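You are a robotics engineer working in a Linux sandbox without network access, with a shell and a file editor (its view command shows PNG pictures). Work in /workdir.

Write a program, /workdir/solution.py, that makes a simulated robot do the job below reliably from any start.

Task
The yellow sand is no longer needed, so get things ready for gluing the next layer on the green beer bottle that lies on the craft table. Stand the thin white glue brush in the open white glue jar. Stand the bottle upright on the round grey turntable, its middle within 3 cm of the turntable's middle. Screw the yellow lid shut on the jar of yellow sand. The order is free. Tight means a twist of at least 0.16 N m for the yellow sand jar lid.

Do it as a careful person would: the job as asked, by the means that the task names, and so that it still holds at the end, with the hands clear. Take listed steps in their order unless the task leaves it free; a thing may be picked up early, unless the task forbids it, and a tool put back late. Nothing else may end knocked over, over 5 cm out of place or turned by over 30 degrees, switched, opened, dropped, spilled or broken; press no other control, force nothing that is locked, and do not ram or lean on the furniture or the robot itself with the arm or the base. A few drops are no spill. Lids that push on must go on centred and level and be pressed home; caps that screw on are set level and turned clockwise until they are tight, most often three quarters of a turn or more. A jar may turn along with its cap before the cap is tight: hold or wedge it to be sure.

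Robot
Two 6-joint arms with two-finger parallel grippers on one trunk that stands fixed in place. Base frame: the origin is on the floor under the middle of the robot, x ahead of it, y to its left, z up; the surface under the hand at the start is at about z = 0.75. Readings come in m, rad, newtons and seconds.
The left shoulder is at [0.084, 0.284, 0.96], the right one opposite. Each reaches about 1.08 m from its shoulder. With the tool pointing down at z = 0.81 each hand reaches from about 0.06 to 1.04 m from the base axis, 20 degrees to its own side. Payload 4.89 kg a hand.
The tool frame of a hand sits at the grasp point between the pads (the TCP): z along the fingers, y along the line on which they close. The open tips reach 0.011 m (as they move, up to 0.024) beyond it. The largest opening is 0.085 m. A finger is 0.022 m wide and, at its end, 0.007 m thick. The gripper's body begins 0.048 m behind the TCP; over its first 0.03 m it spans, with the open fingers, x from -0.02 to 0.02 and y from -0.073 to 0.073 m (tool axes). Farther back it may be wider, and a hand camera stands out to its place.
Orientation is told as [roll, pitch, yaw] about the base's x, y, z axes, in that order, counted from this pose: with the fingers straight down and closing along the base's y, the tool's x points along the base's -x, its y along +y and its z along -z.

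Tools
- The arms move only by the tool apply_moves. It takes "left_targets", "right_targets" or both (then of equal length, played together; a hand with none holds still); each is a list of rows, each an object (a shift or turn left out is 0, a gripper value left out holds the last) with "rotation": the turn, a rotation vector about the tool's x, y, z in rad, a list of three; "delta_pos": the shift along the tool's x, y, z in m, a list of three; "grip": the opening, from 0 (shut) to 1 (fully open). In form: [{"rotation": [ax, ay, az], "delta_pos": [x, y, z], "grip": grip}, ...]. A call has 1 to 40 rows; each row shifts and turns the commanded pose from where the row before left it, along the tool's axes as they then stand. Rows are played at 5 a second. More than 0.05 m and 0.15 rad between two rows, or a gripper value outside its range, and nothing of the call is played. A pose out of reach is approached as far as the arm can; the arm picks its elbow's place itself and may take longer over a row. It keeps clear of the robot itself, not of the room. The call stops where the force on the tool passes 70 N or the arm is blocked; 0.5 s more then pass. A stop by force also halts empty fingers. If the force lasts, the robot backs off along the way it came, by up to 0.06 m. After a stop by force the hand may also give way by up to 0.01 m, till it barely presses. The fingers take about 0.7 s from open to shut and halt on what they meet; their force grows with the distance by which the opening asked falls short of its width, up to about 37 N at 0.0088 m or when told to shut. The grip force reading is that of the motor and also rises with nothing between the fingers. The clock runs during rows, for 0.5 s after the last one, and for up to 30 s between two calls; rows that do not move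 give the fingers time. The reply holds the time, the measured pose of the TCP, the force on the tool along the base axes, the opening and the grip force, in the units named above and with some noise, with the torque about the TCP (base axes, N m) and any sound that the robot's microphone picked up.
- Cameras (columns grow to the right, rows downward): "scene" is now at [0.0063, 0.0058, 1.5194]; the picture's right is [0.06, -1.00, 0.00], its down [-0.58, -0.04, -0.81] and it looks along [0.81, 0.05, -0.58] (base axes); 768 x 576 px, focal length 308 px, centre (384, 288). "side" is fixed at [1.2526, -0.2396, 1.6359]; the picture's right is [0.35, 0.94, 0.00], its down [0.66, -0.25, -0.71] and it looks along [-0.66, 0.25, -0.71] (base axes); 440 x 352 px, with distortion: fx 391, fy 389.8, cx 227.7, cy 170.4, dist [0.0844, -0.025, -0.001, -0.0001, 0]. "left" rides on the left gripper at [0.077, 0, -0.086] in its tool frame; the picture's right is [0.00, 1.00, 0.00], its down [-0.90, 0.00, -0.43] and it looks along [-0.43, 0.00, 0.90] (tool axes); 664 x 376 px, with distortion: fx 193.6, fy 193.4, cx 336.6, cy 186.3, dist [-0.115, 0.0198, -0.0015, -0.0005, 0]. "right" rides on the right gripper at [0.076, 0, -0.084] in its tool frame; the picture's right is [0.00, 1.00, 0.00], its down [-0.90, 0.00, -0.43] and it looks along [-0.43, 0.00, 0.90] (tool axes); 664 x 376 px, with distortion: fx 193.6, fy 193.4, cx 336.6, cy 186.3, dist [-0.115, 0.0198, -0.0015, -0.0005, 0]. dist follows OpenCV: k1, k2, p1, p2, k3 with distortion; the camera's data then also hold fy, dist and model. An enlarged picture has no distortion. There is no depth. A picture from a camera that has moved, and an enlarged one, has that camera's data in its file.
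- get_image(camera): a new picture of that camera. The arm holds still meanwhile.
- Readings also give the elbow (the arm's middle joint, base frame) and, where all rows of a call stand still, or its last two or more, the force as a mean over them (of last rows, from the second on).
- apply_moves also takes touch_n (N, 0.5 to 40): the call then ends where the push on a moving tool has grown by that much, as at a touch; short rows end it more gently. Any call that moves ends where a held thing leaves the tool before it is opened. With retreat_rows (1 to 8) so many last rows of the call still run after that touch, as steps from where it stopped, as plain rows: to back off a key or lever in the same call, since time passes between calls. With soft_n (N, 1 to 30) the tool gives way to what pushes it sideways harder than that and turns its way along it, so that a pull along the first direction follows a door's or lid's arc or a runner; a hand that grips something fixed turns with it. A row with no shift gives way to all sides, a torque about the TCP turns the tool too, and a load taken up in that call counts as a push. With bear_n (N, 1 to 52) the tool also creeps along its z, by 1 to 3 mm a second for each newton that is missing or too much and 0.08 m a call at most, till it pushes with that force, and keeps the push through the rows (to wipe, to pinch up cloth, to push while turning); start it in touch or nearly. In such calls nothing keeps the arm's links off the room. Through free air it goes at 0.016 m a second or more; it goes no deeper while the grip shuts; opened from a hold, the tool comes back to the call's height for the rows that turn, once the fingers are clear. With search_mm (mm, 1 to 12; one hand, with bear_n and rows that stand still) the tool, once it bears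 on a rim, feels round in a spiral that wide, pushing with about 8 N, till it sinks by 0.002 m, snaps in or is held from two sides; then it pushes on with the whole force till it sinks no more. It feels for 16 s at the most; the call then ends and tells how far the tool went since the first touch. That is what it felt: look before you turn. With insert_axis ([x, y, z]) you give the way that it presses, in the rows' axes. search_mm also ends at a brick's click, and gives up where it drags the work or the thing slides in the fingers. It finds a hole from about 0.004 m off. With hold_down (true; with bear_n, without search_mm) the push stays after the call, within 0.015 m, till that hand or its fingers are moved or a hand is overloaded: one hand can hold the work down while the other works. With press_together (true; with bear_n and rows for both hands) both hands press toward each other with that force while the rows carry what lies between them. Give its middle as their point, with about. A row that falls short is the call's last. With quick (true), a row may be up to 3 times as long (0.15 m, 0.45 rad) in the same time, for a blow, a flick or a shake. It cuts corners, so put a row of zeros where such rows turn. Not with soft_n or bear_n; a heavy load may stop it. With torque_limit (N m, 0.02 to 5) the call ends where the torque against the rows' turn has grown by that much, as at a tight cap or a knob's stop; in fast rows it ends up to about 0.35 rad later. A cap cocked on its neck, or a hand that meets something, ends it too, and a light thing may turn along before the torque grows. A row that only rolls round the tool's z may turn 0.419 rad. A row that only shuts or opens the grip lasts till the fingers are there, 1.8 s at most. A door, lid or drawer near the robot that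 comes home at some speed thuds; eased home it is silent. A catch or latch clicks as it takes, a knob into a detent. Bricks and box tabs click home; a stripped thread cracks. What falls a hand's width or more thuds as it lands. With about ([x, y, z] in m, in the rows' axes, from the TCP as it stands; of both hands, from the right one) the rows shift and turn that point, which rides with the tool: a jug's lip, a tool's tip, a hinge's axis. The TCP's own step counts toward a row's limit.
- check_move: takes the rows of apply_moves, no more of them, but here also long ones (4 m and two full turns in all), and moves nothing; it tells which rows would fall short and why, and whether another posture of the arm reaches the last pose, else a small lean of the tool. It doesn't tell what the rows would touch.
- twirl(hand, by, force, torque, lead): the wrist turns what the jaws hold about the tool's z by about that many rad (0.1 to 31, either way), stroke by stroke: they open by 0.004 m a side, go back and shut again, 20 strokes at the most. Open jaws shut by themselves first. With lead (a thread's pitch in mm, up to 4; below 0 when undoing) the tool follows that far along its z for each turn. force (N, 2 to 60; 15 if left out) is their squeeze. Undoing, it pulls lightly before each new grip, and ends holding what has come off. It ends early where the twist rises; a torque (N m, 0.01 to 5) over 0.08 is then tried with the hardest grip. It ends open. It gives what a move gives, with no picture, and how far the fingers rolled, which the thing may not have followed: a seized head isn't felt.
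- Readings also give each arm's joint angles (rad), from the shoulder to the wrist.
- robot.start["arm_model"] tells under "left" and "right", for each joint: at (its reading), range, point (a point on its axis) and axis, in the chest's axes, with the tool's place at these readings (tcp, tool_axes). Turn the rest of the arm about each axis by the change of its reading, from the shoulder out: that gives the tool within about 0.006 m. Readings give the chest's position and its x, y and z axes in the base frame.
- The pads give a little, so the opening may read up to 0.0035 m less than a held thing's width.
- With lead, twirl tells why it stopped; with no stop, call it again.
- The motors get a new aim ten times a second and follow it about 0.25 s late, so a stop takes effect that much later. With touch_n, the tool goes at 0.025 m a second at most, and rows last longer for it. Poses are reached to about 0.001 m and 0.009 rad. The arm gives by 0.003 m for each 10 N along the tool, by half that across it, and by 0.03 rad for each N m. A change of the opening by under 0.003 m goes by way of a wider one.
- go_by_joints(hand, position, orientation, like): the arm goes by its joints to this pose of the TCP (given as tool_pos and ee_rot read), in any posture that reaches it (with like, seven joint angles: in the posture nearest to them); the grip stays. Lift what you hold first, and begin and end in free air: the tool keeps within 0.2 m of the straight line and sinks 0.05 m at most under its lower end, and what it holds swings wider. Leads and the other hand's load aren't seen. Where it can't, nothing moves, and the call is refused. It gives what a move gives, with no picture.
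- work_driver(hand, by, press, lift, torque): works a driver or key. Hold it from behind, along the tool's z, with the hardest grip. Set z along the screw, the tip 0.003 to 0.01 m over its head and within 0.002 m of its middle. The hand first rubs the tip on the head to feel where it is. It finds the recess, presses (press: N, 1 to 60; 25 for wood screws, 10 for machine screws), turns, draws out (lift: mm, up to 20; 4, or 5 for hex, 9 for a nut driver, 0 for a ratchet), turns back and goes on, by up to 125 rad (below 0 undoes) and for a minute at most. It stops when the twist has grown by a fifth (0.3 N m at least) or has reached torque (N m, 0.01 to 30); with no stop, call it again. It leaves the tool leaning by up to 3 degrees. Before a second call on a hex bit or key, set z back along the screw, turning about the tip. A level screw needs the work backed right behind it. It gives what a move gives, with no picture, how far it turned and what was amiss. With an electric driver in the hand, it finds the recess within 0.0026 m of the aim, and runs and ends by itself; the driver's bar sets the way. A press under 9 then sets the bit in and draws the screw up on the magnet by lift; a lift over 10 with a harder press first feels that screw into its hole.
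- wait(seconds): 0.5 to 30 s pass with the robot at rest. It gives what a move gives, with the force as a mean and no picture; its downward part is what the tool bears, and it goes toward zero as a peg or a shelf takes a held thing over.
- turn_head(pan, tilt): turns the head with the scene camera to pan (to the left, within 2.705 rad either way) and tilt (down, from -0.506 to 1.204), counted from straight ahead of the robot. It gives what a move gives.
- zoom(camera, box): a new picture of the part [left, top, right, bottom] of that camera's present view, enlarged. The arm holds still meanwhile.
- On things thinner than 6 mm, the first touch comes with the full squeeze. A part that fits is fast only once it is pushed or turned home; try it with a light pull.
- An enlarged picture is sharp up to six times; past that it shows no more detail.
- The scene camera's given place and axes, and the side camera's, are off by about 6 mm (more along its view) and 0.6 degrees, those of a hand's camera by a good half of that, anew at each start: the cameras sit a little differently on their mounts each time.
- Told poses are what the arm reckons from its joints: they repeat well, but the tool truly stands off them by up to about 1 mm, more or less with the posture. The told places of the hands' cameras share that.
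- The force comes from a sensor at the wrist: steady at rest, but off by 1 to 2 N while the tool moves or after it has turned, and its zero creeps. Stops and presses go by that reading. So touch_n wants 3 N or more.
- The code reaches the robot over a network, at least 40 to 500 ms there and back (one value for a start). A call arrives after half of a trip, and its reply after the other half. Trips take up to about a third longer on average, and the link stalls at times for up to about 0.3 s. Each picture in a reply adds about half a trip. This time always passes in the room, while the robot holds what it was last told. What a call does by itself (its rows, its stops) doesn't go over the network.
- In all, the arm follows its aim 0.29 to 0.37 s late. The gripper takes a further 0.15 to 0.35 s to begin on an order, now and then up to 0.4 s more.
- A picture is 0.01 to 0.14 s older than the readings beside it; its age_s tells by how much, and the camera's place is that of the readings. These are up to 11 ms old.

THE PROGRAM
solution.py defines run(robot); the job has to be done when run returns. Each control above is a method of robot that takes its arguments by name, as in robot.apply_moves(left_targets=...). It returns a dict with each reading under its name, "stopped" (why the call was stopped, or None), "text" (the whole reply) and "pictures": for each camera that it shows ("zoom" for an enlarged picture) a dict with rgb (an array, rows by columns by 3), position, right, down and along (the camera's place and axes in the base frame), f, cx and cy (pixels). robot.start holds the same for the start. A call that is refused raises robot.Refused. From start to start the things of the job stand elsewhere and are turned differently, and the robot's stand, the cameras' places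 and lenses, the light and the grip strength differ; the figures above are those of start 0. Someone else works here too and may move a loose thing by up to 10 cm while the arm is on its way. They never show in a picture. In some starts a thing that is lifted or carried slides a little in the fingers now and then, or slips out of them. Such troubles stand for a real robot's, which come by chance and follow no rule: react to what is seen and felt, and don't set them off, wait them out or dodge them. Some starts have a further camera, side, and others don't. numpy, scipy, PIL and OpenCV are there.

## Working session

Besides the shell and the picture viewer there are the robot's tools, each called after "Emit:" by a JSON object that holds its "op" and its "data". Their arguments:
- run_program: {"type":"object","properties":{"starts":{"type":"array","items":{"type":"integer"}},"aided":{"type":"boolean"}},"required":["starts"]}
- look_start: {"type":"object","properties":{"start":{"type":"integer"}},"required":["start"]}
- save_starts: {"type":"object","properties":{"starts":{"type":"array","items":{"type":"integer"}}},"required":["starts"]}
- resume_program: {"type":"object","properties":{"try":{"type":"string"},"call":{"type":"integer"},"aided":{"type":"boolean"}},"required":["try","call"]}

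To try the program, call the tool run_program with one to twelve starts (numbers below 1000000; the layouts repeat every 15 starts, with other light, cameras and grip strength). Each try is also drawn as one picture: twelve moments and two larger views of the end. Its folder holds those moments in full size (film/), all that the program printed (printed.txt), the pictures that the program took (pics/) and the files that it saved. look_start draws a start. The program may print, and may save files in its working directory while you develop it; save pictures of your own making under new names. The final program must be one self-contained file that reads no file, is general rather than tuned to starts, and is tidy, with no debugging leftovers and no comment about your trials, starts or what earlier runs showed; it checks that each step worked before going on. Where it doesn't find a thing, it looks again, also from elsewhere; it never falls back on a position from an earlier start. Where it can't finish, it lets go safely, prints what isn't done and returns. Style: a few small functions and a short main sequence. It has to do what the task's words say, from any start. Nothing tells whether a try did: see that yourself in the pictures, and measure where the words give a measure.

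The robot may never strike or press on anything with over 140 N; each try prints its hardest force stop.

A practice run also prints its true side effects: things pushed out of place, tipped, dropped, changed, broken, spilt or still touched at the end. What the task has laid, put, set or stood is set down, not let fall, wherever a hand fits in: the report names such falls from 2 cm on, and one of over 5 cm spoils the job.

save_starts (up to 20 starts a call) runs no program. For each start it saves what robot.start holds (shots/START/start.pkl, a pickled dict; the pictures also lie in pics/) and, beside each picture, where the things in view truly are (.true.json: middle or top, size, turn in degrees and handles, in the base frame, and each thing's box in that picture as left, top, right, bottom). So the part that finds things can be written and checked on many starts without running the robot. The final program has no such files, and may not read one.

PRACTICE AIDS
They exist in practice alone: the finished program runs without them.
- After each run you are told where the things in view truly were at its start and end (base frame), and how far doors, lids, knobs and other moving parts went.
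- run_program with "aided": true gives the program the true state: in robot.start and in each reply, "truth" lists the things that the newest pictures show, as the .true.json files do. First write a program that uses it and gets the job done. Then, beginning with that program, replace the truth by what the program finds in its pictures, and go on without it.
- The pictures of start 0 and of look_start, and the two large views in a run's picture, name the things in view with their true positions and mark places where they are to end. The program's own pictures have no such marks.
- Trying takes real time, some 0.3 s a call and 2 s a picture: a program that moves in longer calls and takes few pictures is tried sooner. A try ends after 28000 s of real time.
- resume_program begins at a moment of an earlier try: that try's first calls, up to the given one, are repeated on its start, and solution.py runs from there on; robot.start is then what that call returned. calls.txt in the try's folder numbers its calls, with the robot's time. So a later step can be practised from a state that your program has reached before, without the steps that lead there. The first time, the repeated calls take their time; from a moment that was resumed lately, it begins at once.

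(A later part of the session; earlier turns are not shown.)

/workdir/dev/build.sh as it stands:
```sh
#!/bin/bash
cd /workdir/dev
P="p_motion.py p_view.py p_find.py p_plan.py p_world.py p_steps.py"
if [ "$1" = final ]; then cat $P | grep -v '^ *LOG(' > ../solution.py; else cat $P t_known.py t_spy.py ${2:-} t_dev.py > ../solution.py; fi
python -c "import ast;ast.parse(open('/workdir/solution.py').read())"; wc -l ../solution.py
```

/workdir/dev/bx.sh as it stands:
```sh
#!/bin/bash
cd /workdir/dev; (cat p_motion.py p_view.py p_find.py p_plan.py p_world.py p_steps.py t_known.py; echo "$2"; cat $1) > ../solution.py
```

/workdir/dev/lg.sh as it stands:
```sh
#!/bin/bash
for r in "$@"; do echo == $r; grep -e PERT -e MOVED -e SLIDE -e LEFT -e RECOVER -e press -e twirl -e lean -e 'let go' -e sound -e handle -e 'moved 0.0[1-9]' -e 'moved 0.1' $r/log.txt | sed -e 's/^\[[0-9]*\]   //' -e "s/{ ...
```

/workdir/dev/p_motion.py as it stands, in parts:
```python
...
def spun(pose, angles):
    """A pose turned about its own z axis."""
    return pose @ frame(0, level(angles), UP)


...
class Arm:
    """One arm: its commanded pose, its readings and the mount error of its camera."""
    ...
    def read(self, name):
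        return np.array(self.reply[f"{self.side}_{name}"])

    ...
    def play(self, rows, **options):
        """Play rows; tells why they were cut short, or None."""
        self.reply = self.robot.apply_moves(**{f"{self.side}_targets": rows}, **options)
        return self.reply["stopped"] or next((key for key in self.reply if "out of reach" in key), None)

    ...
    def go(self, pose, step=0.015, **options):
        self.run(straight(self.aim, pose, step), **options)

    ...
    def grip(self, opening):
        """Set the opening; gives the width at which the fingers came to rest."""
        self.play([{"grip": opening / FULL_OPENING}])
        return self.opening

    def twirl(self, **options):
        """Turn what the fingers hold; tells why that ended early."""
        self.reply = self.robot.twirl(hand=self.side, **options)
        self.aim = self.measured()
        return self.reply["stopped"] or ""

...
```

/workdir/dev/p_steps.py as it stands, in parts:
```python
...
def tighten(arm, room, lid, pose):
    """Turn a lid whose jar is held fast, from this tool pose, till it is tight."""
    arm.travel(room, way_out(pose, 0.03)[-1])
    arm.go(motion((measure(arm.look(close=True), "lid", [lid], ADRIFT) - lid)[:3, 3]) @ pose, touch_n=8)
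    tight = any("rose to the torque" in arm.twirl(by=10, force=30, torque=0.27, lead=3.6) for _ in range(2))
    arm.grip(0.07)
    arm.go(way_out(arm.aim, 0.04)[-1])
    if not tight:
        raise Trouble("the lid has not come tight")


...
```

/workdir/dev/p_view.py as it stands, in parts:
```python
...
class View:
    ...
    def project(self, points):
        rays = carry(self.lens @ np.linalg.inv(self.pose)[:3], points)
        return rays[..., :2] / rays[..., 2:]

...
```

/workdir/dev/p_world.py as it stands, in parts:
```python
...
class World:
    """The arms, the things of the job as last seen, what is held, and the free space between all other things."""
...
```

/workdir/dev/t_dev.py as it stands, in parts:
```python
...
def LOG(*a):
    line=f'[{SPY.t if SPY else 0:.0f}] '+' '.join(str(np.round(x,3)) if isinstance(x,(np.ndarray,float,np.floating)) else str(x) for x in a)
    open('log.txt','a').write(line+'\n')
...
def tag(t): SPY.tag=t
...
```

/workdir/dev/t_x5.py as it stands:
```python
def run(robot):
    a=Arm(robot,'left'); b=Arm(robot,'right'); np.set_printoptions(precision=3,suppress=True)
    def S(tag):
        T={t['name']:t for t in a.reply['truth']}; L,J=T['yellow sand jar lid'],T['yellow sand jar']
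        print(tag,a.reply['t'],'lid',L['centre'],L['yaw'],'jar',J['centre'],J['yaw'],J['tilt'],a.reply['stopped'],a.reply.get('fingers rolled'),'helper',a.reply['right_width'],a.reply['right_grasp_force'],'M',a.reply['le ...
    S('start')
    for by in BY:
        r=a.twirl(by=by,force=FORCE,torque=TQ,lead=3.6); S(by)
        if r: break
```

Emit:
{"op": "resume_program", "data": {"try": "030_start75", "call": 149, "aided": true}}

```text
start 75: the program ran to its end; ended at 322 s after 4 calls; force stops 0; side effects: sand yellow was pushed out of place; sand yellow is still touched; picture: runs/031_start75/film.png
truly, at the start (base frame, m): glue brush middle [0.693, 0.431, 0.754], turned -110.0 degrees; glue jar middle [0.578, 0.403, 0.797], turned 90.0 degrees; beer bottle middle [0.614, 0.24, 0.787], turned -148.0 degrees; banding wheel top [0.635, -0.305, 0.812], turned 90.0 degrees; yellow sand jar middle [0.873, 0.105, 0.789], turned -78.0 degrees; small spray bottle trigger middle [0.59, -0.18, 0.93], turned to -0.0 degrees (shut 0.0, open 20.0); red sand jar lid middle [0.558, -0.09, 0.826], turned 87.0 degrees; small spray bottle middle [0.56, -0.185, 0.862], turned -170.0 degrees; blue sand jar lid middle [0.55, 0.005, 0.826], turned 78.0 degrees; red sand jar middle [0.558, -0.09, 0.789], turned 87.0 degrees; blue sand jar middle [0.55, 0.005, 0.789], turned 78.0 degrees; funnel middle [0.677, -0.076, 0.791], turned -70.0 degrees; banding wheel plate middle [0.635, -0.305, 0.805], turned to -0.0 degrees (shut 0.0, open 360.0); paint bottle cap middle [0.539, 0.506, 0.862], turned 110.0 degrees; purple paint tube cap middle [0.515, 0.486, 0.845], turned -67.0 degrees; paint bottle cap middle [0.55, 0.487, 0.85], turned 60.0 degrees
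truly, at the end (base frame, m): glue brush middle [0.693, 0.431, 0.754], turned -110.0 degrees; glue jar middle [0.578, 0.403, 0.797], turned 90.0 degrees; beer bottle middle [0.614, 0.24, 0.787], turned -148.0 degrees; banding wheel top [0.635, -0.305, 0.812], turned 90.0 degrees; yellow sand jar middle [0.617, 0.099, 1.098], turned 101.0 degrees; yellow sand jar lid middle [0.617, 0.099, 1.135], turned 61.0 degrees; blue sand jar lid middle [0.55, 0.005, 0.826], turned 78.0 degrees; small spray bottle trigger middle [0.59, -0.18, 0.93], turned to -0.0 degrees (shut 0.0, open 20.0); blue sand jar middle [0.55, 0.005, 0.789], turned 78.0 degrees; red sand jar lid middle [0.558, -0.09, 0.826], turned 87.0 degrees; funnel middle [0.677, -0.076, 0.791], turned -70.0 degrees; red sand jar middle [0.558, -0.09, 0.789], turned 87.0 degrees; rinsing glass middle [0.8, -0.005, 0.8], turned 90.0 degrees; small spray bottle middle [0.56, -0.185, 0.862], turned -170.0 degrees; glue jar lid middle [0.578, 0.319, 0.757], turned 89.0 degrees; mixing cup middle [0.815, -0.095, 0.78], turned 90.0 degrees
truly, parts that move: small spray bottle trigger turns from 0 (shut) to 20 (open) degrees: -0 at the start, -0 to -0 on the way, -0 at the end; banding wheel plate turns from 0 (shut) to 360 (open) degrees: -0 at the start, -0 to -0 on the way, -0 at the end; tubes drawer slides from 0 (shut) to 95 (open) mm: 0 at the start, 0 to 0 on the way, 0 at the end; spares drawer slides from 0 (shut) to 95 (open) mm: 0 at the start, 0 to 0 on the way, 0 at the end; corks drawer slides from 0 (shut) to 95 (open) mm: 0 at the start, 0 to 0 on the way, 0 at the end; sticks drawer slides from 0 (shut) to 95 (open) mm: 0 at the start, 0 to 0 on the way, 0 at the end; dial turns from 0 (shut) to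 355 (open) degrees: 0 at the start, 0 to 0 on the way, 0 at the end
start 280.8 lid [0.617, 0.099, 1.138] -30.0 jar [0.617, 0.099, 1.098] 101.0 0 None None helper 0.0456 27.7 M [0.0, 0.07, 0.02] [-0.02, 0.01, -0.03]
1.2 289.0 lid [0.616, 0.099, 1.137] -99.0 jar [0.617, 0.099, 1.098] 101.0 1 None 1.204 helper 0.0456 28.2 M [0.15, -0.09, -0.03] [-0.01, 0.01, -0.06]
1.2 297.5 lid [0.616, 0.099, 1.136] -168.0 jar [0.617, 0.099, 1.098] 101.0 1 None 1.204 helper 0.0456 28.1 M [0.45, -0.14, -0.08] [0.0, 0.0, -0.01]
1.2 306.0 lid [0.616, 0.099, 1.135] 123.0 jar [0.617, 0.099, 1.098] 101.0 1 None 1.204 helper 0.0456 28.3 M [0.76, -0.24, -0.11] [0.01, 0.02, 0.06]
1.2 322.1 lid [0.617, 0.099, 1.135] 61.0 jar [0.617, 0.099, 1.098] 101.0 0 the twist at the wrist rose to the torque asked for 0.663 helper 0.0456 28.1 M [0.78, -0.34, -0.11] [-0.01, 0.02, 0.01]
```

```bash
cd /workdir && dev/bx.sh t_x5.py "BY=[10];FORCE=30;TQ=0.27"; sed -n 128,175p runs/030_start75/calls.txt | tr '\n' ';' | sed 's/ s apply_moves//g'
```

```text
128 224.7;129 224.8 s zoom;130 226.3;131 228.3;132 230.7;133 232.5;134 232.6 s zoom;135 234.3;136 237.7;137 239.3;138 241.1;139 250.9;140 257.5;141 258.8;142 264.9;143 267.9;144 269.3;145 270.7;146 272.7;147 278.5;148 278.6 s zoom;149 280.8;150 300.6 s twirl;151 301.5;152 302.9;153 303.9;154 308.7;155 312.7;156 314.3;157 315.9;158 317.5;159 323.8;160 332.9;161 339.5;162 341.5;163 343.8;164 345.2;165 347.2;166 348.6;167 354.3;168 354.4 s get_image;169 355.9;170 356.0 s get_image;171 357.4;172 357.5 s get_image;173 359.0;174 359.1 s get_image;175 360.7;
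```

Emit:
{"op": "resume_program", "data": {"try": "030_start75", "call": 149, "aided": true}}

```text
start 75: the program ran to its end; ended at 301 s after 1 calls; force stops 0; side effects: sand yellow was pushed out of place; sand yellow is still touched; picture: runs/032_start75/film.png
truly, at the start (base frame, m): glue brush middle [0.693, 0.431, 0.754], turned -110.0 degrees; glue jar middle [0.578, 0.403, 0.797], turned 90.0 degrees; beer bottle middle [0.614, 0.24, 0.787], turned -148.0 degrees; banding wheel top [0.635, -0.305, 0.812], turned 90.0 degrees; yellow sand jar middle [0.873, 0.105, 0.789], turned -78.0 degrees; small spray bottle trigger middle [0.59, -0.18, 0.93], turned to -0.0 degrees (shut 0.0, open 20.0); red sand jar lid middle [0.558, -0.09, 0.826], turned 87.0 degrees; small spray bottle middle [0.56, -0.185, 0.862], turned -170.0 degrees; blue sand jar lid middle [0.55, 0.005, 0.826], turned 78.0 degrees; red sand jar middle [0.558, -0.09, 0.789], turned 87.0 degrees; blue sand jar middle [0.55, 0.005, 0.789], turned 78.0 degrees; funnel middle [0.677, -0.076, 0.791], turned -70.0 degrees; banding wheel plate middle [0.635, -0.305, 0.805], turned to -0.0 degrees (shut 0.0, open 360.0); paint bottle cap middle [0.539, 0.506, 0.862], turned 110.0 degrees; purple paint tube cap middle [0.515, 0.486, 0.845], turned -67.0 degrees; paint bottle cap middle [0.55, 0.487, 0.85], turned 60.0 degrees
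truly, at the end (base frame, m): glue brush middle [0.693, 0.431, 0.754], turned -110.0 degrees; glue jar middle [0.578, 0.403, 0.797], turned 90.0 degrees; beer bottle middle [0.614, 0.24, 0.787], turned -148.0 degrees; banding wheel top [0.635, -0.305, 0.812], turned 90.0 degrees; yellow sand jar middle [0.615, 0.098, 1.098], turned 88.0 degrees; yellow sand jar lid middle [0.616, 0.099, 1.135], turned 50.0 degrees; blue sand jar lid middle [0.55, 0.005, 0.826], turned 78.0 degrees; small spray bottle trigger middle [0.59, -0.18, 0.93], turned to -0.0 degrees (shut 0.0, open 20.0); blue sand jar middle [0.55, 0.005, 0.789], turned 78.0 degrees; red sand jar lid middle [0.558, -0.09, 0.826], turned 87.0 degrees; funnel middle [0.677, -0.076, 0.791], turned -70.0 degrees; red sand jar middle [0.558, -0.09, 0.789], turned 87.0 degrees; rinsing glass middle [0.8, -0.005, 0.8], turned 90.0 degrees; small spray bottle middle [0.56, -0.185, 0.862], turned -170.0 degrees; glue jar lid middle [0.578, 0.319, 0.757], turned 89.0 degrees; mixing cup middle [0.815, -0.095, 0.78], turned 90.0 degrees
truly, parts that move: small spray bottle trigger turns from 0 (shut) to 20 (open) degrees: -0 at the start, -0 to -0 on the way, -0 at the end; banding wheel plate turns from 0 (shut) to 360 (open) degrees: -0 at the start, -0 to -0 on the way, -0 at the end
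start 280.8 lid [0.617, 0.099, 1.138] -30.0 jar [0.617, 0.099, 1.098] 101.0 0 None None helper 0.0456 27.7 M [0.0, 0.07, 0.02] [-0.02, 0.01, -0.03]
10 300.6 lid [0.616, 0.099, 1.135] 50.0 jar [0.615, 0.098, 1.098] 88.0 1 the twist at the wrist rose to the torque asked for 4.451 helper 0.0443 25.7 M [0.75, -0.26, -0.13] [0.0, -0.02, 0.01]
```

```bash
cd /workdir && cat > dev/t_x6.py <<'E'
def run(robot):
    a=Arm(robot,'left'); np.set_printoptions(precision=2,suppress=True)
    def S():
        T={t['name']:t for t in a.reply['truth']}; L,J=T['yellow sand jar lid'],T['yellow sand jar']
        return (L['yaw']-J['yaw']+180)%360-180,J['yaw'],a.reply['left_torque'][2],a.reply['right_torque'][2]
    a.twirl(by=4.1,force=30,torque=0.27,lead=3.6); print(S())
    a.grip(0.056); a.go(spun(a.aim,-1.0),0.01); a.grip(0.03); a.play([{}]*3); z=S(); print(z)
    for k in range(30):
        a.go(spun(a.aim,np.radians(4 if k<5 else 2))); a.reply=robot.wait(seconds=0.5); s=S()
        print(f'{s[0]:.0f}/{s[1]:.0f}:{s[2]-z[2]:.2f},{s[3]-z[3]:.2f}',end=' | ')
        if abs(s[1]-z[1])>8: break
    a.grip(0.056); a.play([{}]*3); print('open',S())
E
dev/bx.sh t_x6.py ""
```

```text
(no output)
```

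Emit:
{"op": "resume_program", "data": {"try": "030_start75", "call": 149, "aided": true}}

```text
start 75: the program ran to its end; ended at 339 s after 43 calls; force stops 0; side effects: sand yellow was pushed out of place; sand yellow is still touched; picture: runs/033_start75/film.png
truly, at the start (base frame, m): glue brush middle [0.693, 0.431, 0.754], turned -110.0 degrees; glue jar middle [0.578, 0.403, 0.797], turned 90.0 degrees; beer bottle middle [0.614, 0.24, 0.787], turned -148.0 degrees; banding wheel top [0.635, -0.305, 0.812], turned 90.0 degrees; yellow sand jar middle [0.873, 0.105, 0.789], turned -78.0 degrees; small spray bottle trigger middle [0.59, -0.18, 0.93], turned to -0.0 degrees (shut 0.0, open 20.0); red sand jar lid middle [0.558, -0.09, 0.826], turned 87.0 degrees; small spray bottle middle [0.56, -0.185, 0.862], turned -170.0 degrees; blue sand jar lid middle [0.55, 0.005, 0.826], turned 78.0 degrees; red sand jar middle [0.558, -0.09, 0.789], turned 87.0 degrees; blue sand jar middle [0.55, 0.005, 0.789], turned 78.0 degrees; funnel middle [0.677, -0.076, 0.791], turned -70.0 degrees; banding wheel plate middle [0.635, -0.305, 0.805], turned to -0.0 degrees (shut 0.0, open 360.0); paint bottle cap middle [0.539, 0.506, 0.862], turned 110.0 degrees; purple paint tube cap middle [0.515, 0.486, 0.845], turned -67.0 degrees; paint bottle cap middle [0.55, 0.487, 0.85], turned 60.0 degrees
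truly, at the end (base frame, m): glue brush middle [0.693, 0.431, 0.754], turned -110.0 degrees; glue jar middle [0.578, 0.403, 0.797], turned 90.0 degrees; beer bottle middle [0.614, 0.24, 0.787], turned -148.0 degrees; banding wheel top [0.635, -0.305, 0.812], turned 90.0 degrees; yellow sand jar middle [0.616, 0.099, 1.098], turned 91.0 degrees; yellow sand jar lid middle [0.616, 0.099, 1.134], turned 49.0 degrees; blue sand jar lid middle [0.55, 0.005, 0.826], turned 78.0 degrees; small spray bottle trigger middle [0.59, -0.18, 0.93], turned to -0.0 degrees (shut 0.0, open 20.0); blue sand jar middle [0.55, 0.005, 0.789], turned 78.0 degrees; red sand jar lid middle [0.558, -0.09, 0.826], turned 87.0 degrees; funnel middle [0.677, -0.076, 0.791], turned -70.0 degrees; red sand jar middle [0.558, -0.09, 0.789], turned 87.0 degrees; rinsing glass middle [0.8, -0.005, 0.8], turned 90.0 degrees; small spray bottle middle [0.56, -0.185, 0.862], turned -170.0 degrees; glue jar lid middle [0.578, 0.319, 0.757], turned 89.0 degrees; mixing cup middle [0.815, -0.095, 0.78], turned 90.0 degrees
truly, parts that move: small spray bottle trigger turns from 0 (shut) to 20 (open) degrees: -0 at the start, -0 to -0 on the way, -0 at the end; banding wheel plate turns from 0 (shut) to 360 (open) degrees: -0 at the start, -0 to -0 on the way, -0 at the end
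(-6.0, 101.0, -0.12, 0.0)
(-6.0, 101.0, -0.08, -0.01)
-11/101:0.00,0.02 | -14/101:0.02,0.00 | -18/101:0.08,-0.04 | -22/101:0.12,-0.13 | -26/101:0.16,-0.15 | -28/101:0.18,-0.19 | -30/101:0.21,-0.23 | -32/101:0.21,-0.25 | -34/101:0.23,-0.24 | -36/101:0.26,-0.26 | -38/101:0.26,-0.28 | -40/101:0.26,-0.27 | -42/101:0.26,-0.28 | -42/99:0.36,-0.44 | -42/97:0.28,-0.35 | -42/95:0.24,-0.27 | -42/93:0.14,-0.18 | -42/91:0.19,-0.21 | open (-42.0, 91.0, -0.1, -0.08)
```

```bash
cd /workdir && python - <<'E'
p='dev/p_steps.py'; s=open(p).read()
def rep(a,b,n=1):
    global s
    assert s.count(a)==n,(a,s.count(a)); s=s.replace(a,b)
rep('arm.twirl(by=10, force=30, torque=0.27, lead=3.6) for _ in range(2))','arm.twirl(by=1.2, force=30, torque=0.22, lead=3.6) for _ in range(10))')
open(p,'w').write(s)
E
cat > dev/t_pert.py <<'E'

_survey=World.survey; DONE=set()
def survey(w):
    if not DONE: w.misses=int(abs(w.robot.start['left_tool_pos'][0])*1e4)%2+1; LOG('PERT misses',w.misses); DONE.add(1)
    _survey(w)
World.survey=survey
_il=World.inspect_lean
def inspect_lean(w,view):
    c=view.project(w.held.arm.aim[None,:3,3])[0]; tag('zoomlean')
    w.robot.zoom(camera='scene',box=[int(x) for x in (c[0]-80,c[1]-65,c[0]+80,c[1]+55)]); tag('close')
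    return _il(w,view)
World.inspect_lean=inspect_lean
E
dev/build.sh dev t_pert.py
```

```text
1102 ../solution.py
```

Emit:
{"op": "run_program", "data": {"starts": [77,78,80,81,82,86], "aided": true}}

```text
start 77: the program ran to its end; ended at 642 s after 310 calls; force stops 0; side effects: none; picture: runs/034_start77/film.png
truly, at the start (base frame, m): glue brush middle [0.693, 0.381, 0.754], turned -110.0 degrees; glue jar middle [0.578, 0.353, 0.797], turned 90.0 degrees; beer bottle middle [0.614, 0.19, 0.787], turned -148.0 degrees; banding wheel top [0.635, -0.355, 0.812], turned 90.0 degrees; yellow sand jar middle [0.823, 0.068, 0.789], turned 111.0 degrees; small spray bottle trigger middle [0.59, -0.23, 0.93], turned to -0.0 degrees (shut 0.0, open 20.0); small spray bottle middle [0.56, -0.235, 0.862], turned -170.0 degrees; red sand jar lid middle [0.558, -0.14, 0.826], turned 87.0 degrees; pink paint tube cap middle [0.565, 0.422, 0.845], turned 37.0 degrees; paint bottle cap middle [0.55, 0.437, 0.85], turned 60.0 degrees; paint bottle cap middle [0.539, 0.456, 0.862], turned 110.0 degrees; white paint tube cap middle [0.575, 0.458, 0.846], turned 108.0 degrees; purple paint tube cap middle [0.515, 0.436, 0.845], turned -67.0 degrees; blue sand jar lid middle [0.55, -0.045, 0.826], turned 78.0 degrees; pink paint tube middle [0.562, 0.426, 0.8], turned 37.0 degrees; red sand jar middle [0.558, -0.14, 0.789], turned 87.0 degrees
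truly, at the end (base frame, m): glue brush middle [0.577, 0.352, 0.846], turned -43.0 degrees; glue jar middle [0.578, 0.353, 0.797], turned 90.0 degrees; beer bottle middle [0.634, -0.353, 0.951], turned 140.0 degrees; banding wheel top [0.635, -0.355, 0.812], turned 90.0 degrees; yellow sand jar middle [0.822, 0.07, 0.789], turned 105.0 degrees; spares drawer middle [0.591, -0.579, 0.867], slid to 0.0 (shut 0.0, open 0.095); mini drawer chest middle [0.585, -0.63, 0.835], turned 90.0 degrees; paint bottle cap middle [0.539, 0.456, 0.862], turned 110.0 degrees; white paint tube cap middle [0.575, 0.458, 0.846], turned 108.0 degrees; paint bottle cap middle [0.55, 0.437, 0.85], turned 60.0 degrees; purple paint tube cap middle [0.515, 0.436, 0.845], turned -67.0 degrees; sticks drawer middle [0.591, -0.579, 0.785], slid to 0.0 (shut 0.0, open 0.095); pink paint tube cap middle [0.565, 0.422, 0.845], turned 37.0 degrees; glue stick middle [0.545, -0.485, 0.798], turned 90.0 degrees; paint bottle middle [0.539, 0.456, 0.81], turned 110.0 degrees; white paint tube middle [0.57, 0.457, 0.801], turned 108.0 degrees
truly, parts that move: small spray bottle trigger turns from 0 (shut) to 20 (open) degrees: -0 at the start, -0 to -0 on the way, -0 at the end; spares drawer slides from 0 (shut) to 95 (open) mm: 0 at the start, 0 to 0 on the way, 0 at the end; sticks drawer slides from 0 (shut) to 95 (open) mm: 0 at the start, 0 to 0 on the way, 0 at the end; tubes drawer slides from 0 (shut) to 95 (open) mm: 0 at the start, 0 to 0 on the way, 0 at the end; corks drawer slides from 0 (shut) to 95 (open) mm: 0 at the start, 0 to 0 on the way, 0 at the end; banding wheel plate turns from 0 (shut) to 360 (open) degrees: -0 at the start, -0 to 0.2 on the way, 0.2 at the end; dial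 turns from 0 (shut) to 355 (open) degrees: 0 at the start, 0 to 0 on the way, 0 at the end
The job is done.

start 78: the program ran to its end; ended at 904 s after 439 calls; force stops 0; side effects: none; picture: runs/034_start78/film.png
truly, at the start (base frame, m): glue brush middle [0.693, 0.431, 0.754], turned -110.0 degrees; glue jar middle [0.578, 0.403, 0.797], turned 90.0 degrees; beer bottle middle [0.614, 0.24, 0.787], turned -148.0 degrees; banding wheel top [0.635, -0.305, 0.812], turned 90.0 degrees; yellow sand jar middle [0.652, 0.041, 0.789], turned -127.0 degrees; small spray bottle trigger middle [0.59, -0.18, 0.93], turned to -0.0 degrees (shut 0.0, open 20.0); small spray bottle middle [0.56, -0.185, 0.862], turned -170.0 degrees; red sand jar lid middle [0.558, -0.09, 0.826], turned 87.0 degrees; red sand jar middle [0.558, -0.09, 0.789], turned 87.0 degrees; blue sand jar lid middle [0.55, 0.005, 0.826], turned 78.0 degrees; banding wheel plate middle [0.635, -0.305, 0.805], turned to -0.0 degrees (shut 0.0, open 360.0); blue sand jar middle [0.55, 0.005, 0.789], turned 78.0 degrees; funnel middle [0.677, -0.076, 0.791], turned -70.0 degrees; banding wheel middle [0.635, -0.305, 0.773], turned 90.0 degrees; pink paint tube cap middle [0.565, 0.472, 0.845], turned 37.0 degrees; paint bottle cap middle [0.55, 0.487, 0.85], turned 60.0 degrees
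truly, at the end (base frame, m): glue brush middle [0.568, 0.413, 0.837], turned -45.0 degrees; glue jar middle [0.578, 0.404, 0.797], turned 90.0 degrees; beer bottle middle [0.624, -0.308, 0.951], turned 164.0 degrees; banding wheel top [0.635, -0.305, 0.812], turned 90.0 degrees; yellow sand jar middle [0.652, 0.041, 0.789], turned -129.0 degrees; tubes drawer middle [0.591, -0.631, 0.867], slid to 0.0 (shut 0.0, open 0.095); spares drawer middle [0.591, -0.529, 0.867], slid to 0.0 (shut 0.0, open 0.095); paint bottle cap middle [0.539, 0.506, 0.862], turned 110.0 degrees; mini drawer chest middle [0.585, -0.58, 0.835], turned 90.0 degrees; white paint tube cap middle [0.575, 0.508, 0.846], turned 108.0 degrees; paint bottle cap middle [0.55, 0.487, 0.85], turned 60.0 degrees; purple paint tube cap middle [0.515, 0.486, 0.845], turned -67.0 degrees; pink paint tube cap middle [0.565, 0.472, 0.845], turned 37.0 degrees; paint bottle middle [0.539, 0.506, 0.81], turned 110.0 degrees; purple paint tube middle [0.521, 0.489, 0.801], turned -67.0 degrees; pink paint tube middle [0.562, 0.476, 0.8], turned 37.0 degrees
truly, parts that move: small spray bottle trigger turns from 0 (shut) to 20 (open) degrees: -0 at the start, -0 to -0 on the way, -0 at the end; banding wheel plate turns from 0 (shut) to 360 (open) degrees: -0 at the start, -0.1 to -0 on the way, -0.1 at the end; tubes drawer slides from 0 (shut) to 95 (open) mm: 0 at the start, 0 to 0 on the way, 0 at the end; spares drawer slides from 0 (shut) to 95 (open) mm: 0 at the start, 0 to 0 on the way, 0 at the end; sticks drawer slides from 0 (shut) to 95 (open) mm: 0 at the start, 0 to 0 on the way, 0 at the end; corks drawer slides from 0 (shut) to 95 (open) mm: 0 at the start, 0 to 0 on the way, 0 at the end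; dial turns from 0 (shut) to 355 (open) degrees: 0 at the start, 0 to 0 on the way, 0 at the end
Trouble: the left hand was stopped (stopped in row 12 (left hand): the held thing left the tool; the commanded pose is now the measured one)
Trouble: the bottle is not in the right hand
The job is done.

start 80: the program ran to its end; ended at 578 s after 317 calls; force stops 0; side effects: none; picture: runs/034_start80/film.png
truly, at the start (base frame, m): glue brush middle [0.693, 0.431, 0.754], turned -110.0 degrees; glue jar middle [0.578, 0.403, 0.797], turned 90.0 degrees; beer bottle middle [0.614, 0.24, 0.787], turned -148.0 degrees; banding wheel top [0.635, -0.305, 0.812], turned 90.0 degrees; yellow sand jar middle [0.809, 0.132, 0.789], turned -162.0 degrees; small spray bottle trigger middle [0.59, -0.18, 0.93], turned to -0.0 degrees (shut 0.0, open 20.0); paint bottle cap middle [0.539, 0.506, 0.862], turned 110.0 degrees; purple paint tube cap middle [0.515, 0.486, 0.845], turned -67.0 degrees; paint bottle cap middle [0.55, 0.487, 0.85], turned 60.0 degrees; small spray bottle middle [0.56, -0.185, 0.862], turned -170.0 degrees; pink paint tube cap middle [0.565, 0.472, 0.845], turned 37.0 degrees; red sand jar lid middle [0.558, -0.09, 0.826], turned 87.0 degrees; white paint tube cap middle [0.575, 0.508, 0.846], turned 108.0 degrees; purple paint tube middle [0.521, 0.489, 0.801], turned -67.0 degrees; pink paint tube middle [0.562, 0.476, 0.8], turned 37.0 degrees; blue sand jar lid middle [0.55, 0.005, 0.826], turned 78.0 degrees
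truly, at the end (base frame, m): glue brush middle [0.579, 0.401, 0.845], turned 174.0 degrees; glue jar middle [0.578, 0.403, 0.797], turned 90.0 degrees; beer bottle middle [0.637, -0.305, 0.951], turned 142.0 degrees; banding wheel top [0.635, -0.305, 0.812], turned 90.0 degrees; yellow sand jar middle [0.809, 0.132, 0.789], turned -162.0 degrees; spares drawer middle [0.591, -0.529, 0.867], slid to 0.0 (shut 0.0, open 0.095); paint bottle cap middle [0.539, 0.506, 0.862], turned 110.0 degrees; mini drawer chest middle [0.585, -0.58, 0.835], turned 90.0 degrees; white paint tube cap middle [0.575, 0.508, 0.846], turned 108.0 degrees; paint bottle cap middle [0.55, 0.487, 0.85], turned 60.0 degrees; purple paint tube cap middle [0.515, 0.486, 0.845], turned -67.0 degrees; pink paint tube cap middle [0.565, 0.472, 0.845], turned 37.0 degrees; corks drawer middle [0.591, -0.631, 0.785], slid to 0.0 (shut 0.0, open 0.095); paint bottle middle [0.539, 0.506, 0.81], turned 110.0 degrees; purple paint tube middle [0.521, 0.489, 0.801], turned -67.0 degrees; pink paint tube middle [0.562, 0.476, 0.8], turned 37.0 degrees
truly, parts that move: small spray bottle trigger turns from 0 (shut) to 20 (open) degrees: -0 at the start, -0 to -0 on the way, -0 at the end; spares drawer slides from 0 (shut) to 95 (open) mm: 0 at the start, 0 to 0 on the way, 0 at the end; corks drawer slides from 0 (shut) to 95 (open) mm: 0 at the start, 0 to 0 on the way, 0 at the end; sticks drawer slides from 0 (shut) to 95 (open) mm: 0 at the start, 0 to 0 on the way, 0 at the end; tubes drawer slides from 0 (shut) to 95 (open) mm: 0 at the start, 0 to 0 on the way, 0 at the end; dial turns from 0 (shut) to 355 (open) degrees: 0 at the start, 0 to 0 on the way, 0 at the end; banding wheel plate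 turns from 0 (shut) to 360 (open) degrees: -0 at the start, -0.2 to -0 on the way, -0.2 at the end
The job is done.

start 81: the program ran to its end; ended at 540 s after 306 calls; force stops 0; side effects: none; picture: runs/034_start81/film.png
truly, at the start (base frame, m): glue brush middle [0.693, 0.381, 0.754], turned -110.0 degrees; glue jar middle [0.578, 0.353, 0.797], turned 90.0 degrees; beer bottle middle [0.614, 0.19, 0.787], turned -148.0 degrees; banding wheel top [0.635, -0.355, 0.812], turned 90.0 degrees; yellow sand jar middle [0.774, 0.048, 0.789], turned -100.0 degrees; small spray bottle trigger middle [0.59, -0.23, 0.93], turned to -0.0 degrees (shut 0.0, open 20.0); red sand jar lid middle [0.558, -0.14, 0.826], turned 87.0 degrees; small spray bottle middle [0.56, -0.235, 0.862], turned -170.0 degrees; blue sand jar lid middle [0.55, -0.045, 0.826], turned 78.0 degrees; red sand jar middle [0.558, -0.14, 0.789], turned 87.0 degrees; paint bottle cap middle [0.539, 0.456, 0.862], turned 110.0 degrees; blue sand jar middle [0.55, -0.045, 0.789], turned 78.0 degrees; paint bottle cap middle [0.55, 0.437, 0.85], turned 60.0 degrees; purple paint tube cap middle [0.515, 0.436, 0.845], turned -67.0 degrees; pink paint tube cap middle [0.565, 0.422, 0.845], turned 37.0 degrees; funnel middle [0.677, -0.126, 0.791], turned -70.0 degrees
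truly, at the end (base frame, m): glue brush middle [0.563, 0.362, 0.844], turned -41.0 degrees; glue jar middle [0.578, 0.353, 0.797], turned 90.0 degrees; beer bottle middle [0.635, -0.352, 0.951], turned 142.0 degrees; banding wheel top [0.635, -0.355, 0.812], turned 90.0 degrees; yellow sand jar middle [0.773, 0.047, 0.789], turned -100.0 degrees; tubes drawer middle [0.591, -0.681, 0.867], slid to 0.0 (shut 0.0, open 0.095); spares drawer middle [0.591, -0.579, 0.867], slid to 0.0 (shut 0.0, open 0.095); mini drawer chest middle [0.585, -0.63, 0.835], turned 90.0 degrees; paint bottle cap middle [0.539, 0.456, 0.862], turned 110.0 degrees; white paint tube cap middle [0.575, 0.458, 0.846], turned 108.0 degrees; paint bottle cap middle [0.55, 0.437, 0.85], turned 60.0 degrees; purple paint tube cap middle [0.515, 0.436, 0.845], turned -67.0 degrees; sticks drawer middle [0.591, -0.579, 0.785], slid to 0.0 (shut 0.0, open 0.095); pink paint tube cap middle [0.565, 0.422, 0.845], turned 37.0 degrees; glue stick middle [0.545, -0.485, 0.798], turned 90.0 degrees; paint bottle middle [0.539, 0.456, 0.81], turned 110.0 degrees
truly, parts that move: small spray bottle trigger turns from 0 (shut) to 20 (open) degrees: -0 at the start, -0 to -0 on the way, -0 at the end; tubes drawer slides from 0 (shut) to 95 (open) mm: 0 at the start, 0 to 0 on the way, 0 at the end; spares drawer slides from 0 (shut) to 95 (open) mm: 0 at the start, 0 to 0 on the way, 0 at the end; sticks drawer slides from 0 (shut) to 95 (open) mm: 0 at the start, 0 to 0 on the way, 0 at the end; corks drawer slides from 0 (shut) to 95 (open) mm: 0 at the start, 0 to 0 on the way, 0 at the end; banding wheel plate turns from 0 (shut) to 360 (open) degrees: -0 at the start, -0.1 to -0 on the way, -0.1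 at the end; dial turns from 0 (shut) to 355 (open) degrees: 0 at the start, 0 to 0 on the way, 0 at the end
The job is done.

start 82: the program ran to its end; ended at 610 s after 312 calls; force stops 0; side effects: none; picture: runs/034_start82/film.png
truly, at the start (base frame, m): glue brush middle [0.643, 0.381, 0.754], turned -110.0 degrees; glue jar middle [0.528, 0.353, 0.797], turned 90.0 degrees; beer bottle middle [0.564, 0.19, 0.787], turned -148.0 degrees; banding wheel top [0.585, -0.355, 0.812], turned 90.0 degrees; yellow sand jar middle [0.954, -0.055, 0.789], turned 169.0 degrees; small spray bottle trigger middle [0.54, -0.23, 0.93], turned to -0.0 degrees (shut 0.0, open 20.0); pink paint tube cap middle [0.515, 0.422, 0.845], turned 37.0 degrees; paint bottle cap middle [0.489, 0.456, 0.862], turned 110.0 degrees; paint bottle cap middle [0.5, 0.437, 0.85], turned 60.0 degrees; white paint tube cap middle [0.525, 0.458, 0.846], turned 108.0 degrees; purple paint tube cap middle [0.465, 0.436, 0.845], turned -67.0 degrees; small spray bottle middle [0.51, -0.235, 0.862], turned -170.0 degrees; red sand jar lid middle [0.508, -0.14, 0.826], turned 87.0 degrees; pink paint tube middle [0.512, 0.426, 0.8], turned 37.0 degrees; white paint tube middle [0.52, 0.457, 0.801], turned 108.0 degrees; purple paint tube middle [0.471, 0.439, 0.801], turned -67.0 degrees
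truly, at the end (base frame, m): glue brush middle [0.527, 0.351, 0.846], turned -111.0 degrees; glue jar middle [0.528, 0.353, 0.797], turned 90.0 degrees; beer bottle middle [0.583, -0.356, 0.951], turned 124.0 degrees; banding wheel top [0.585, -0.355, 0.812], turned 90.0 degrees; yellow sand jar middle [0.957, -0.055, 0.789], turned 169.0 degrees; tubes drawer middle [0.541, -0.681, 0.867], slid to 0.0 (shut 0.0, open 0.095); spares drawer middle [0.541, -0.579, 0.867], slid to 0.0 (shut 0.0, open 0.095); mini drawer chest middle [0.535, -0.63, 0.835], turned 90.0 degrees; paint bottle cap middle [0.489, 0.456, 0.862], turned 110.0 degrees; white paint tube cap middle [0.525, 0.458, 0.846], turned 108.0 degrees; paint bottle cap middle [0.5, 0.437, 0.85], turned 60.0 degrees; corks drawer middle [0.541, -0.681, 0.785], slid to 0.0 (shut 0.0, open 0.095); purple paint tube cap middle [0.465, 0.436, 0.845], turned -67.0 degrees; sticks drawer middle [0.541, -0.579, 0.785], slid to 0.0 (shut 0.0, open 0.095); pink paint tube cap middle [0.515, 0.422, 0.845], turned 37.0 degrees; glue stick middle [0.495, -0.485, 0.798], turned 90.0 degrees
truly, parts that move: small spray bottle trigger turns from 0 (shut) to 20 (open) degrees: -0 at the start, -0 to -0 on the way, -0 at the end; tubes drawer slides from 0 (shut) to 95 (open) mm: 0 at the start, 0 to 0 on the way, 0 at the end; spares drawer slides from 0 (shut) to 95 (open) mm: 0 at the start, 0 to 0 on the way, 0 at the end; corks drawer slides from 0 (shut) to 95 (open) mm: 0 at the start, 0 to 0 on the way, 0 at the end; sticks drawer slides from 0 (shut) to 95 (open) mm: 0 at the start, 0 to 0 on the way, 0 at the end; dial turns from 0 (shut) to 355 (open) degrees: 0 at the start, 0 to 0 on the way, 0 at the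 end; banding wheel plate turns from 0 (shut) to 360 (open) degrees: -0 at the start, -0.1 to -0 on the way, -0.1 at the end
The job is done.

start 86: the program ran to its end; ended at 554 s after 306 calls; force stops 0; side effects: none; picture: runs/034_start86/film.png
truly, at the start (base frame, m): glue brush middle [0.743, 0.381, 0.754], turned -110.0 degrees; glue jar middle [0.628, 0.353, 0.797], turned 90.0 degrees; beer bottle middle [0.664, 0.19, 0.787], turned -148.0 degrees; banding wheel top [0.685, -0.355, 0.812], turned 90.0 degrees; yellow sand jar middle [0.878, 0.088, 0.789], turned 167.0 degrees; small spray bottle trigger middle [0.64, -0.23, 0.93], turned to -0.0 degrees (shut 0.0, open 20.0); paint bottle cap middle [0.589, 0.456, 0.862], turned 110.0 degrees; purple paint tube cap middle [0.565, 0.436, 0.845], turned -67.0 degrees; paint bottle cap middle [0.6, 0.437, 0.85], turned 60.0 degrees; pink paint tube cap middle [0.615, 0.422, 0.845], turned 37.0 degrees; white paint tube cap middle [0.625, 0.458, 0.846], turned 108.0 degrees; small spray bottle middle [0.61, -0.235, 0.862], turned -170.0 degrees; red sand jar lid middle [0.608, -0.14, 0.826], turned 87.0 degrees; pink paint tube middle [0.612, 0.426, 0.8], turned 37.0 degrees; blue sand jar lid middle [0.6, -0.045, 0.826], turned 78.0 degrees; paint bottle middle [0.589, 0.456, 0.81], turned 110.0 degrees
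truly, at the end (base frame, m): glue brush middle [0.627, 0.354, 0.845], turned 22.0 degrees; glue jar middle [0.628, 0.353, 0.797], turned 90.0 degrees; beer bottle middle [0.689, -0.351, 0.951], turned 142.0 degrees; banding wheel top [0.685, -0.355, 0.812], turned 90.0 degrees; yellow sand jar middle [0.878, 0.09, 0.789], turned 167.0 degrees; spares drawer middle [0.641, -0.579, 0.867], slid to 0.0 (shut 0.0, open 0.095); mini drawer chest middle [0.635, -0.63, 0.835], turned 90.0 degrees; paint bottle cap middle [0.589, 0.456, 0.862], turned 110.0 degrees; white paint tube cap middle [0.625, 0.458, 0.846], turned 108.0 degrees; paint bottle cap middle [0.6, 0.437, 0.85], turned 60.0 degrees; purple paint tube cap middle [0.565, 0.436, 0.845], turned -67.0 degrees; pink paint tube cap middle [0.615, 0.422, 0.845], turned 37.0 degrees; sticks drawer middle [0.641, -0.579, 0.785], slid to 0.0 (shut 0.0, open 0.095); glue stick middle [0.595, -0.485, 0.798], turned 90.0 degrees
truly, parts that move: small spray bottle trigger turns from 0 (shut) to 20 (open) degrees: -0 at the start, -0 to -0 on the way, -0 at the end; spares drawer slides from 0 (shut) to 95 (open) mm: 0 at the start, 0 to 0 on the way, 0 at the end; sticks drawer slides from 0 (shut) to 95 (open) mm: 0 at the start, 0 to 0 on the way, 0 at the end; corks drawer slides from 0 (shut) to 95 (open) mm: 0 at the start, 0 to 0 on the way, 0 at the end; banding wheel plate turns from 0 (shut) to 360 (open) degrees: -0 at the start, -0 to 0.2 on the way, 0 at the end; dial turns from 0 (shut) to 355 (open) degrees: 0 at the start, 0 to 0 on the way, 0 at the end; tubes drawer slides from 0 (shut) to 95 (open) mm: 0 at the start, 0 to 0 on the way, 0 at the end
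The job is done.
```

```bash
cd /workdir && dev/lg.sh runs/034_start78 | grep -v "stopped': None" | cut -c1-200; for s in 77 80 81 82 86; do dev/lg.sh runs/034_start$s | grep -e == -e press -e rose -e handle -e lean -e MOVED -e 'SLIDE beer' | cut -c1-110; done; grep -h fits runs/034_*/log.txt | sed 's/[a-z ]*=/ /g' | cut -d']' -f2 | sort | awk '{print}' | column -c 160
```

```text
== runs/034_start78
[0] PERT misses 1
[114] LEFT HAND yellow sand jar lid [0.954 0.074 0.795] -> [0.948 0.07 0.755] yaw 65.0 tilt 0 tools [[0.94, 0.07, 0.97], [0.52, -0.66, 1.2]]
[114] RECOVER the left hand was stopped (stopped in row 12 (left hand): the held thing left the tool; the commanded pose is now the measured one) ['run', 'shut_jar', 'put
[252] press True [-0.123 1.935]
[252] let go lid [ 0.4 -0.8 1.4]a0.2t0 foot z 0.825
[338] SLIDE yellow sand jar lid by [ 2.1 0.2 -0.7] at [0.616 0.099 1.136] tilt 1
[354] twirl rose to the torque asked for', 't': 354.3, 'fingers rolled': 0.663, 'strokes': 2}
[396] let go sand jar [ 0.8 -3.7 0.5]a0.0t0 foot z 0.751
[518] LEFT HAND beer bottle [0.615 0.24 0.788] -> [0.625 0.251 0.787] yaw -145.0 tilt 90 tools [[0.52, 0.66, 1.2], [0.62, 0.23, 0.83]]
[518] RECOVER the bottle is not in the right hand ['run', 'stand_bottle', 'take', 'check_hold']
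[659] SLIDE beer bottle by [ 4. -0.6 1.8] at [ 0.632 -0.306 0.995] tilt 1
[661] lean -4.193 0.252 true 1
[668] lean 6.118 0.259 true 3
[675] lean -6.813 0.264 true 3
[686] let go bottle [-0.3 0.7 6.3]a0.2t4 foot z 0.82
[826] let go brush [-0. -0.5 0.5]a0.2t89 foot z 0.754
[828] LEFT HAND glue brush [0.577 0.402 0.845] -> [0.564 0.414 0.843] yaw -42.0 tilt 79 tools [[0.58, 0.38, 0.89], [0.52, -0.66, 1.2]]
[830] MOVED glue brush [0.564 0.414 0.843] -> [0.568 0.413 0.837] yaw -45.0 tilt 69 tools [[0.58, 0.34, 0.92], [0.52, -0.66, 1.2]]
[903] handle True 0.56
== runs/034_start77
[121] press True [0.677 2.518]
[234] twirl rose to the torque asked for', 't': 233.8, 'fingers rolled': 0.663, 'strokes': 2}
[420] lean -2.689 0.321 true 1
[427] lean 0.0 0.33 true 2
[641] handle True 0.449
== runs/034_start80
[115] press True [3.417 5.299]
[129] press True [4.037 5.519]
[144] press True [-0.383 0.637]
[239] twirl rose to the torque asked for', 't': 239.2, 'fingers rolled': 0.646, 'strokes': 2}
[391] lean 0.0 0.274 true 1
[578] handle True 0.432
== runs/034_start81
[105] press True [-0.423 1.581]
[204] twirl rose to the torque asked for', 't': 204.4, 'fingers rolled': 0.698, 'strokes': 2}
[350] lean -2.671 0.305 true 1
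[356] lean 1.378 0.299 true 3
[483] MOVED glue brush [0.569 0.356 0.845] -> [0.563 0.362 0.844] yaw -41.0 tilt 81 tools [[0.58, 0.29, 0.93],
[539] handle True 0.519
== runs/034_start82
[116] press True [-1.051 -0.885]
[227] twirl rose to the torque asked for', 't': 227.3, 'fingers rolled': 0.681, 'strokes': 2}
[394] lean -3.667 0.263 true 1
[401] lean 3.992 0.26 true 3
[408] lean -3.672 0.269 true 1
[610] handle True 0.383
== runs/034_start86
[120] press True [-0.602 0.295]
[230] twirl rose to the torque asked for', 't': 230.0, 'fingers rolled': 0.663, 'strokes': 2}
[382] SLIDE beer bottle by [ 1.5 -0.5 2.2] at [ 0.689 -0.351 0.997] tilt 0
[383] lean 0.0 0.279 true 0
[554] handle True 0.428bash: column: command not found
```

```bash
cd /workdir && ls && ls dev && cat dev/build.sh && wc -l dev/p_*.py
```

```text
dev
out
pics
runs
shots
solution.py
start0
base.py
both.sh
build.sh
bx.sh
c1.py
c2.py
c3.py
fake.py
grid.py
kin_check.py
l1.py
l2.py
l3.py
l4.py
l5.py
l6.py
l7.py
l8.py
l9.py
lg.sh
m1.py
m10.py
m11.py
m12.py
m2.py
m3.py
m4.py
m5.py
m6.py
m7.py
m8.py
m9.py
maps
mkmaps.py
mont.py
old_p_find.py
old_p_motion.py
old_p_plan.py
old_p_steps.py
p_find.py
p_motion.py
p_plan.py
p_steps.py
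p_view.py
p_world.py
s1.py
s10.py
s11.py
s12.py
s13.py
s14.py
s15.py
s16.py
s17.py
s18.py
s19.py
s2.py
s20.py
s21.py
s22.py
s23.py
s24.py
s25.py
s26.py
s27.py
s3.py
s4.py
s5.py
s6.py
s7.py
s8.py
s9.py
s_common.py
show.py
t1.py
t2.py
t_common.py
t_dev.py
t_known.py
t_lid.py
t_lid2.py
t_lid3.py
t_lid4.py
t_pert.py
t_phys.py
t_reach.py
t_spy.py
t_survey.py
t_world.py
t_x1.py
t_x2.py
t_x3.py
t_x4.py
t_x5.py
t_x6.py
truth.py
v1.py
v2.py
v3.py
world.py
#!/bin/bash
cd /workdir/dev
P="p_motion.py p_view.py p_find.py p_plan.py p_world.py p_steps.py"
if [ "$1" = final ]; then cat $P | grep -v '^ *LOG(' > ../solution.py; else cat $P t_known.py t_spy.py ${2:-} t_dev.py > ../solution.py; fi
python -c "import ast;ast.parse(open('/workdir/solution.py').read())"; wc -l ../solution.py
  126 dev/p_find.py
  311 dev/p_motion.py
   90 dev/p_plan.py
  253 dev/p_steps.py
  107 dev/p_view.py
  100 dev/p_world.py
  987 total
```

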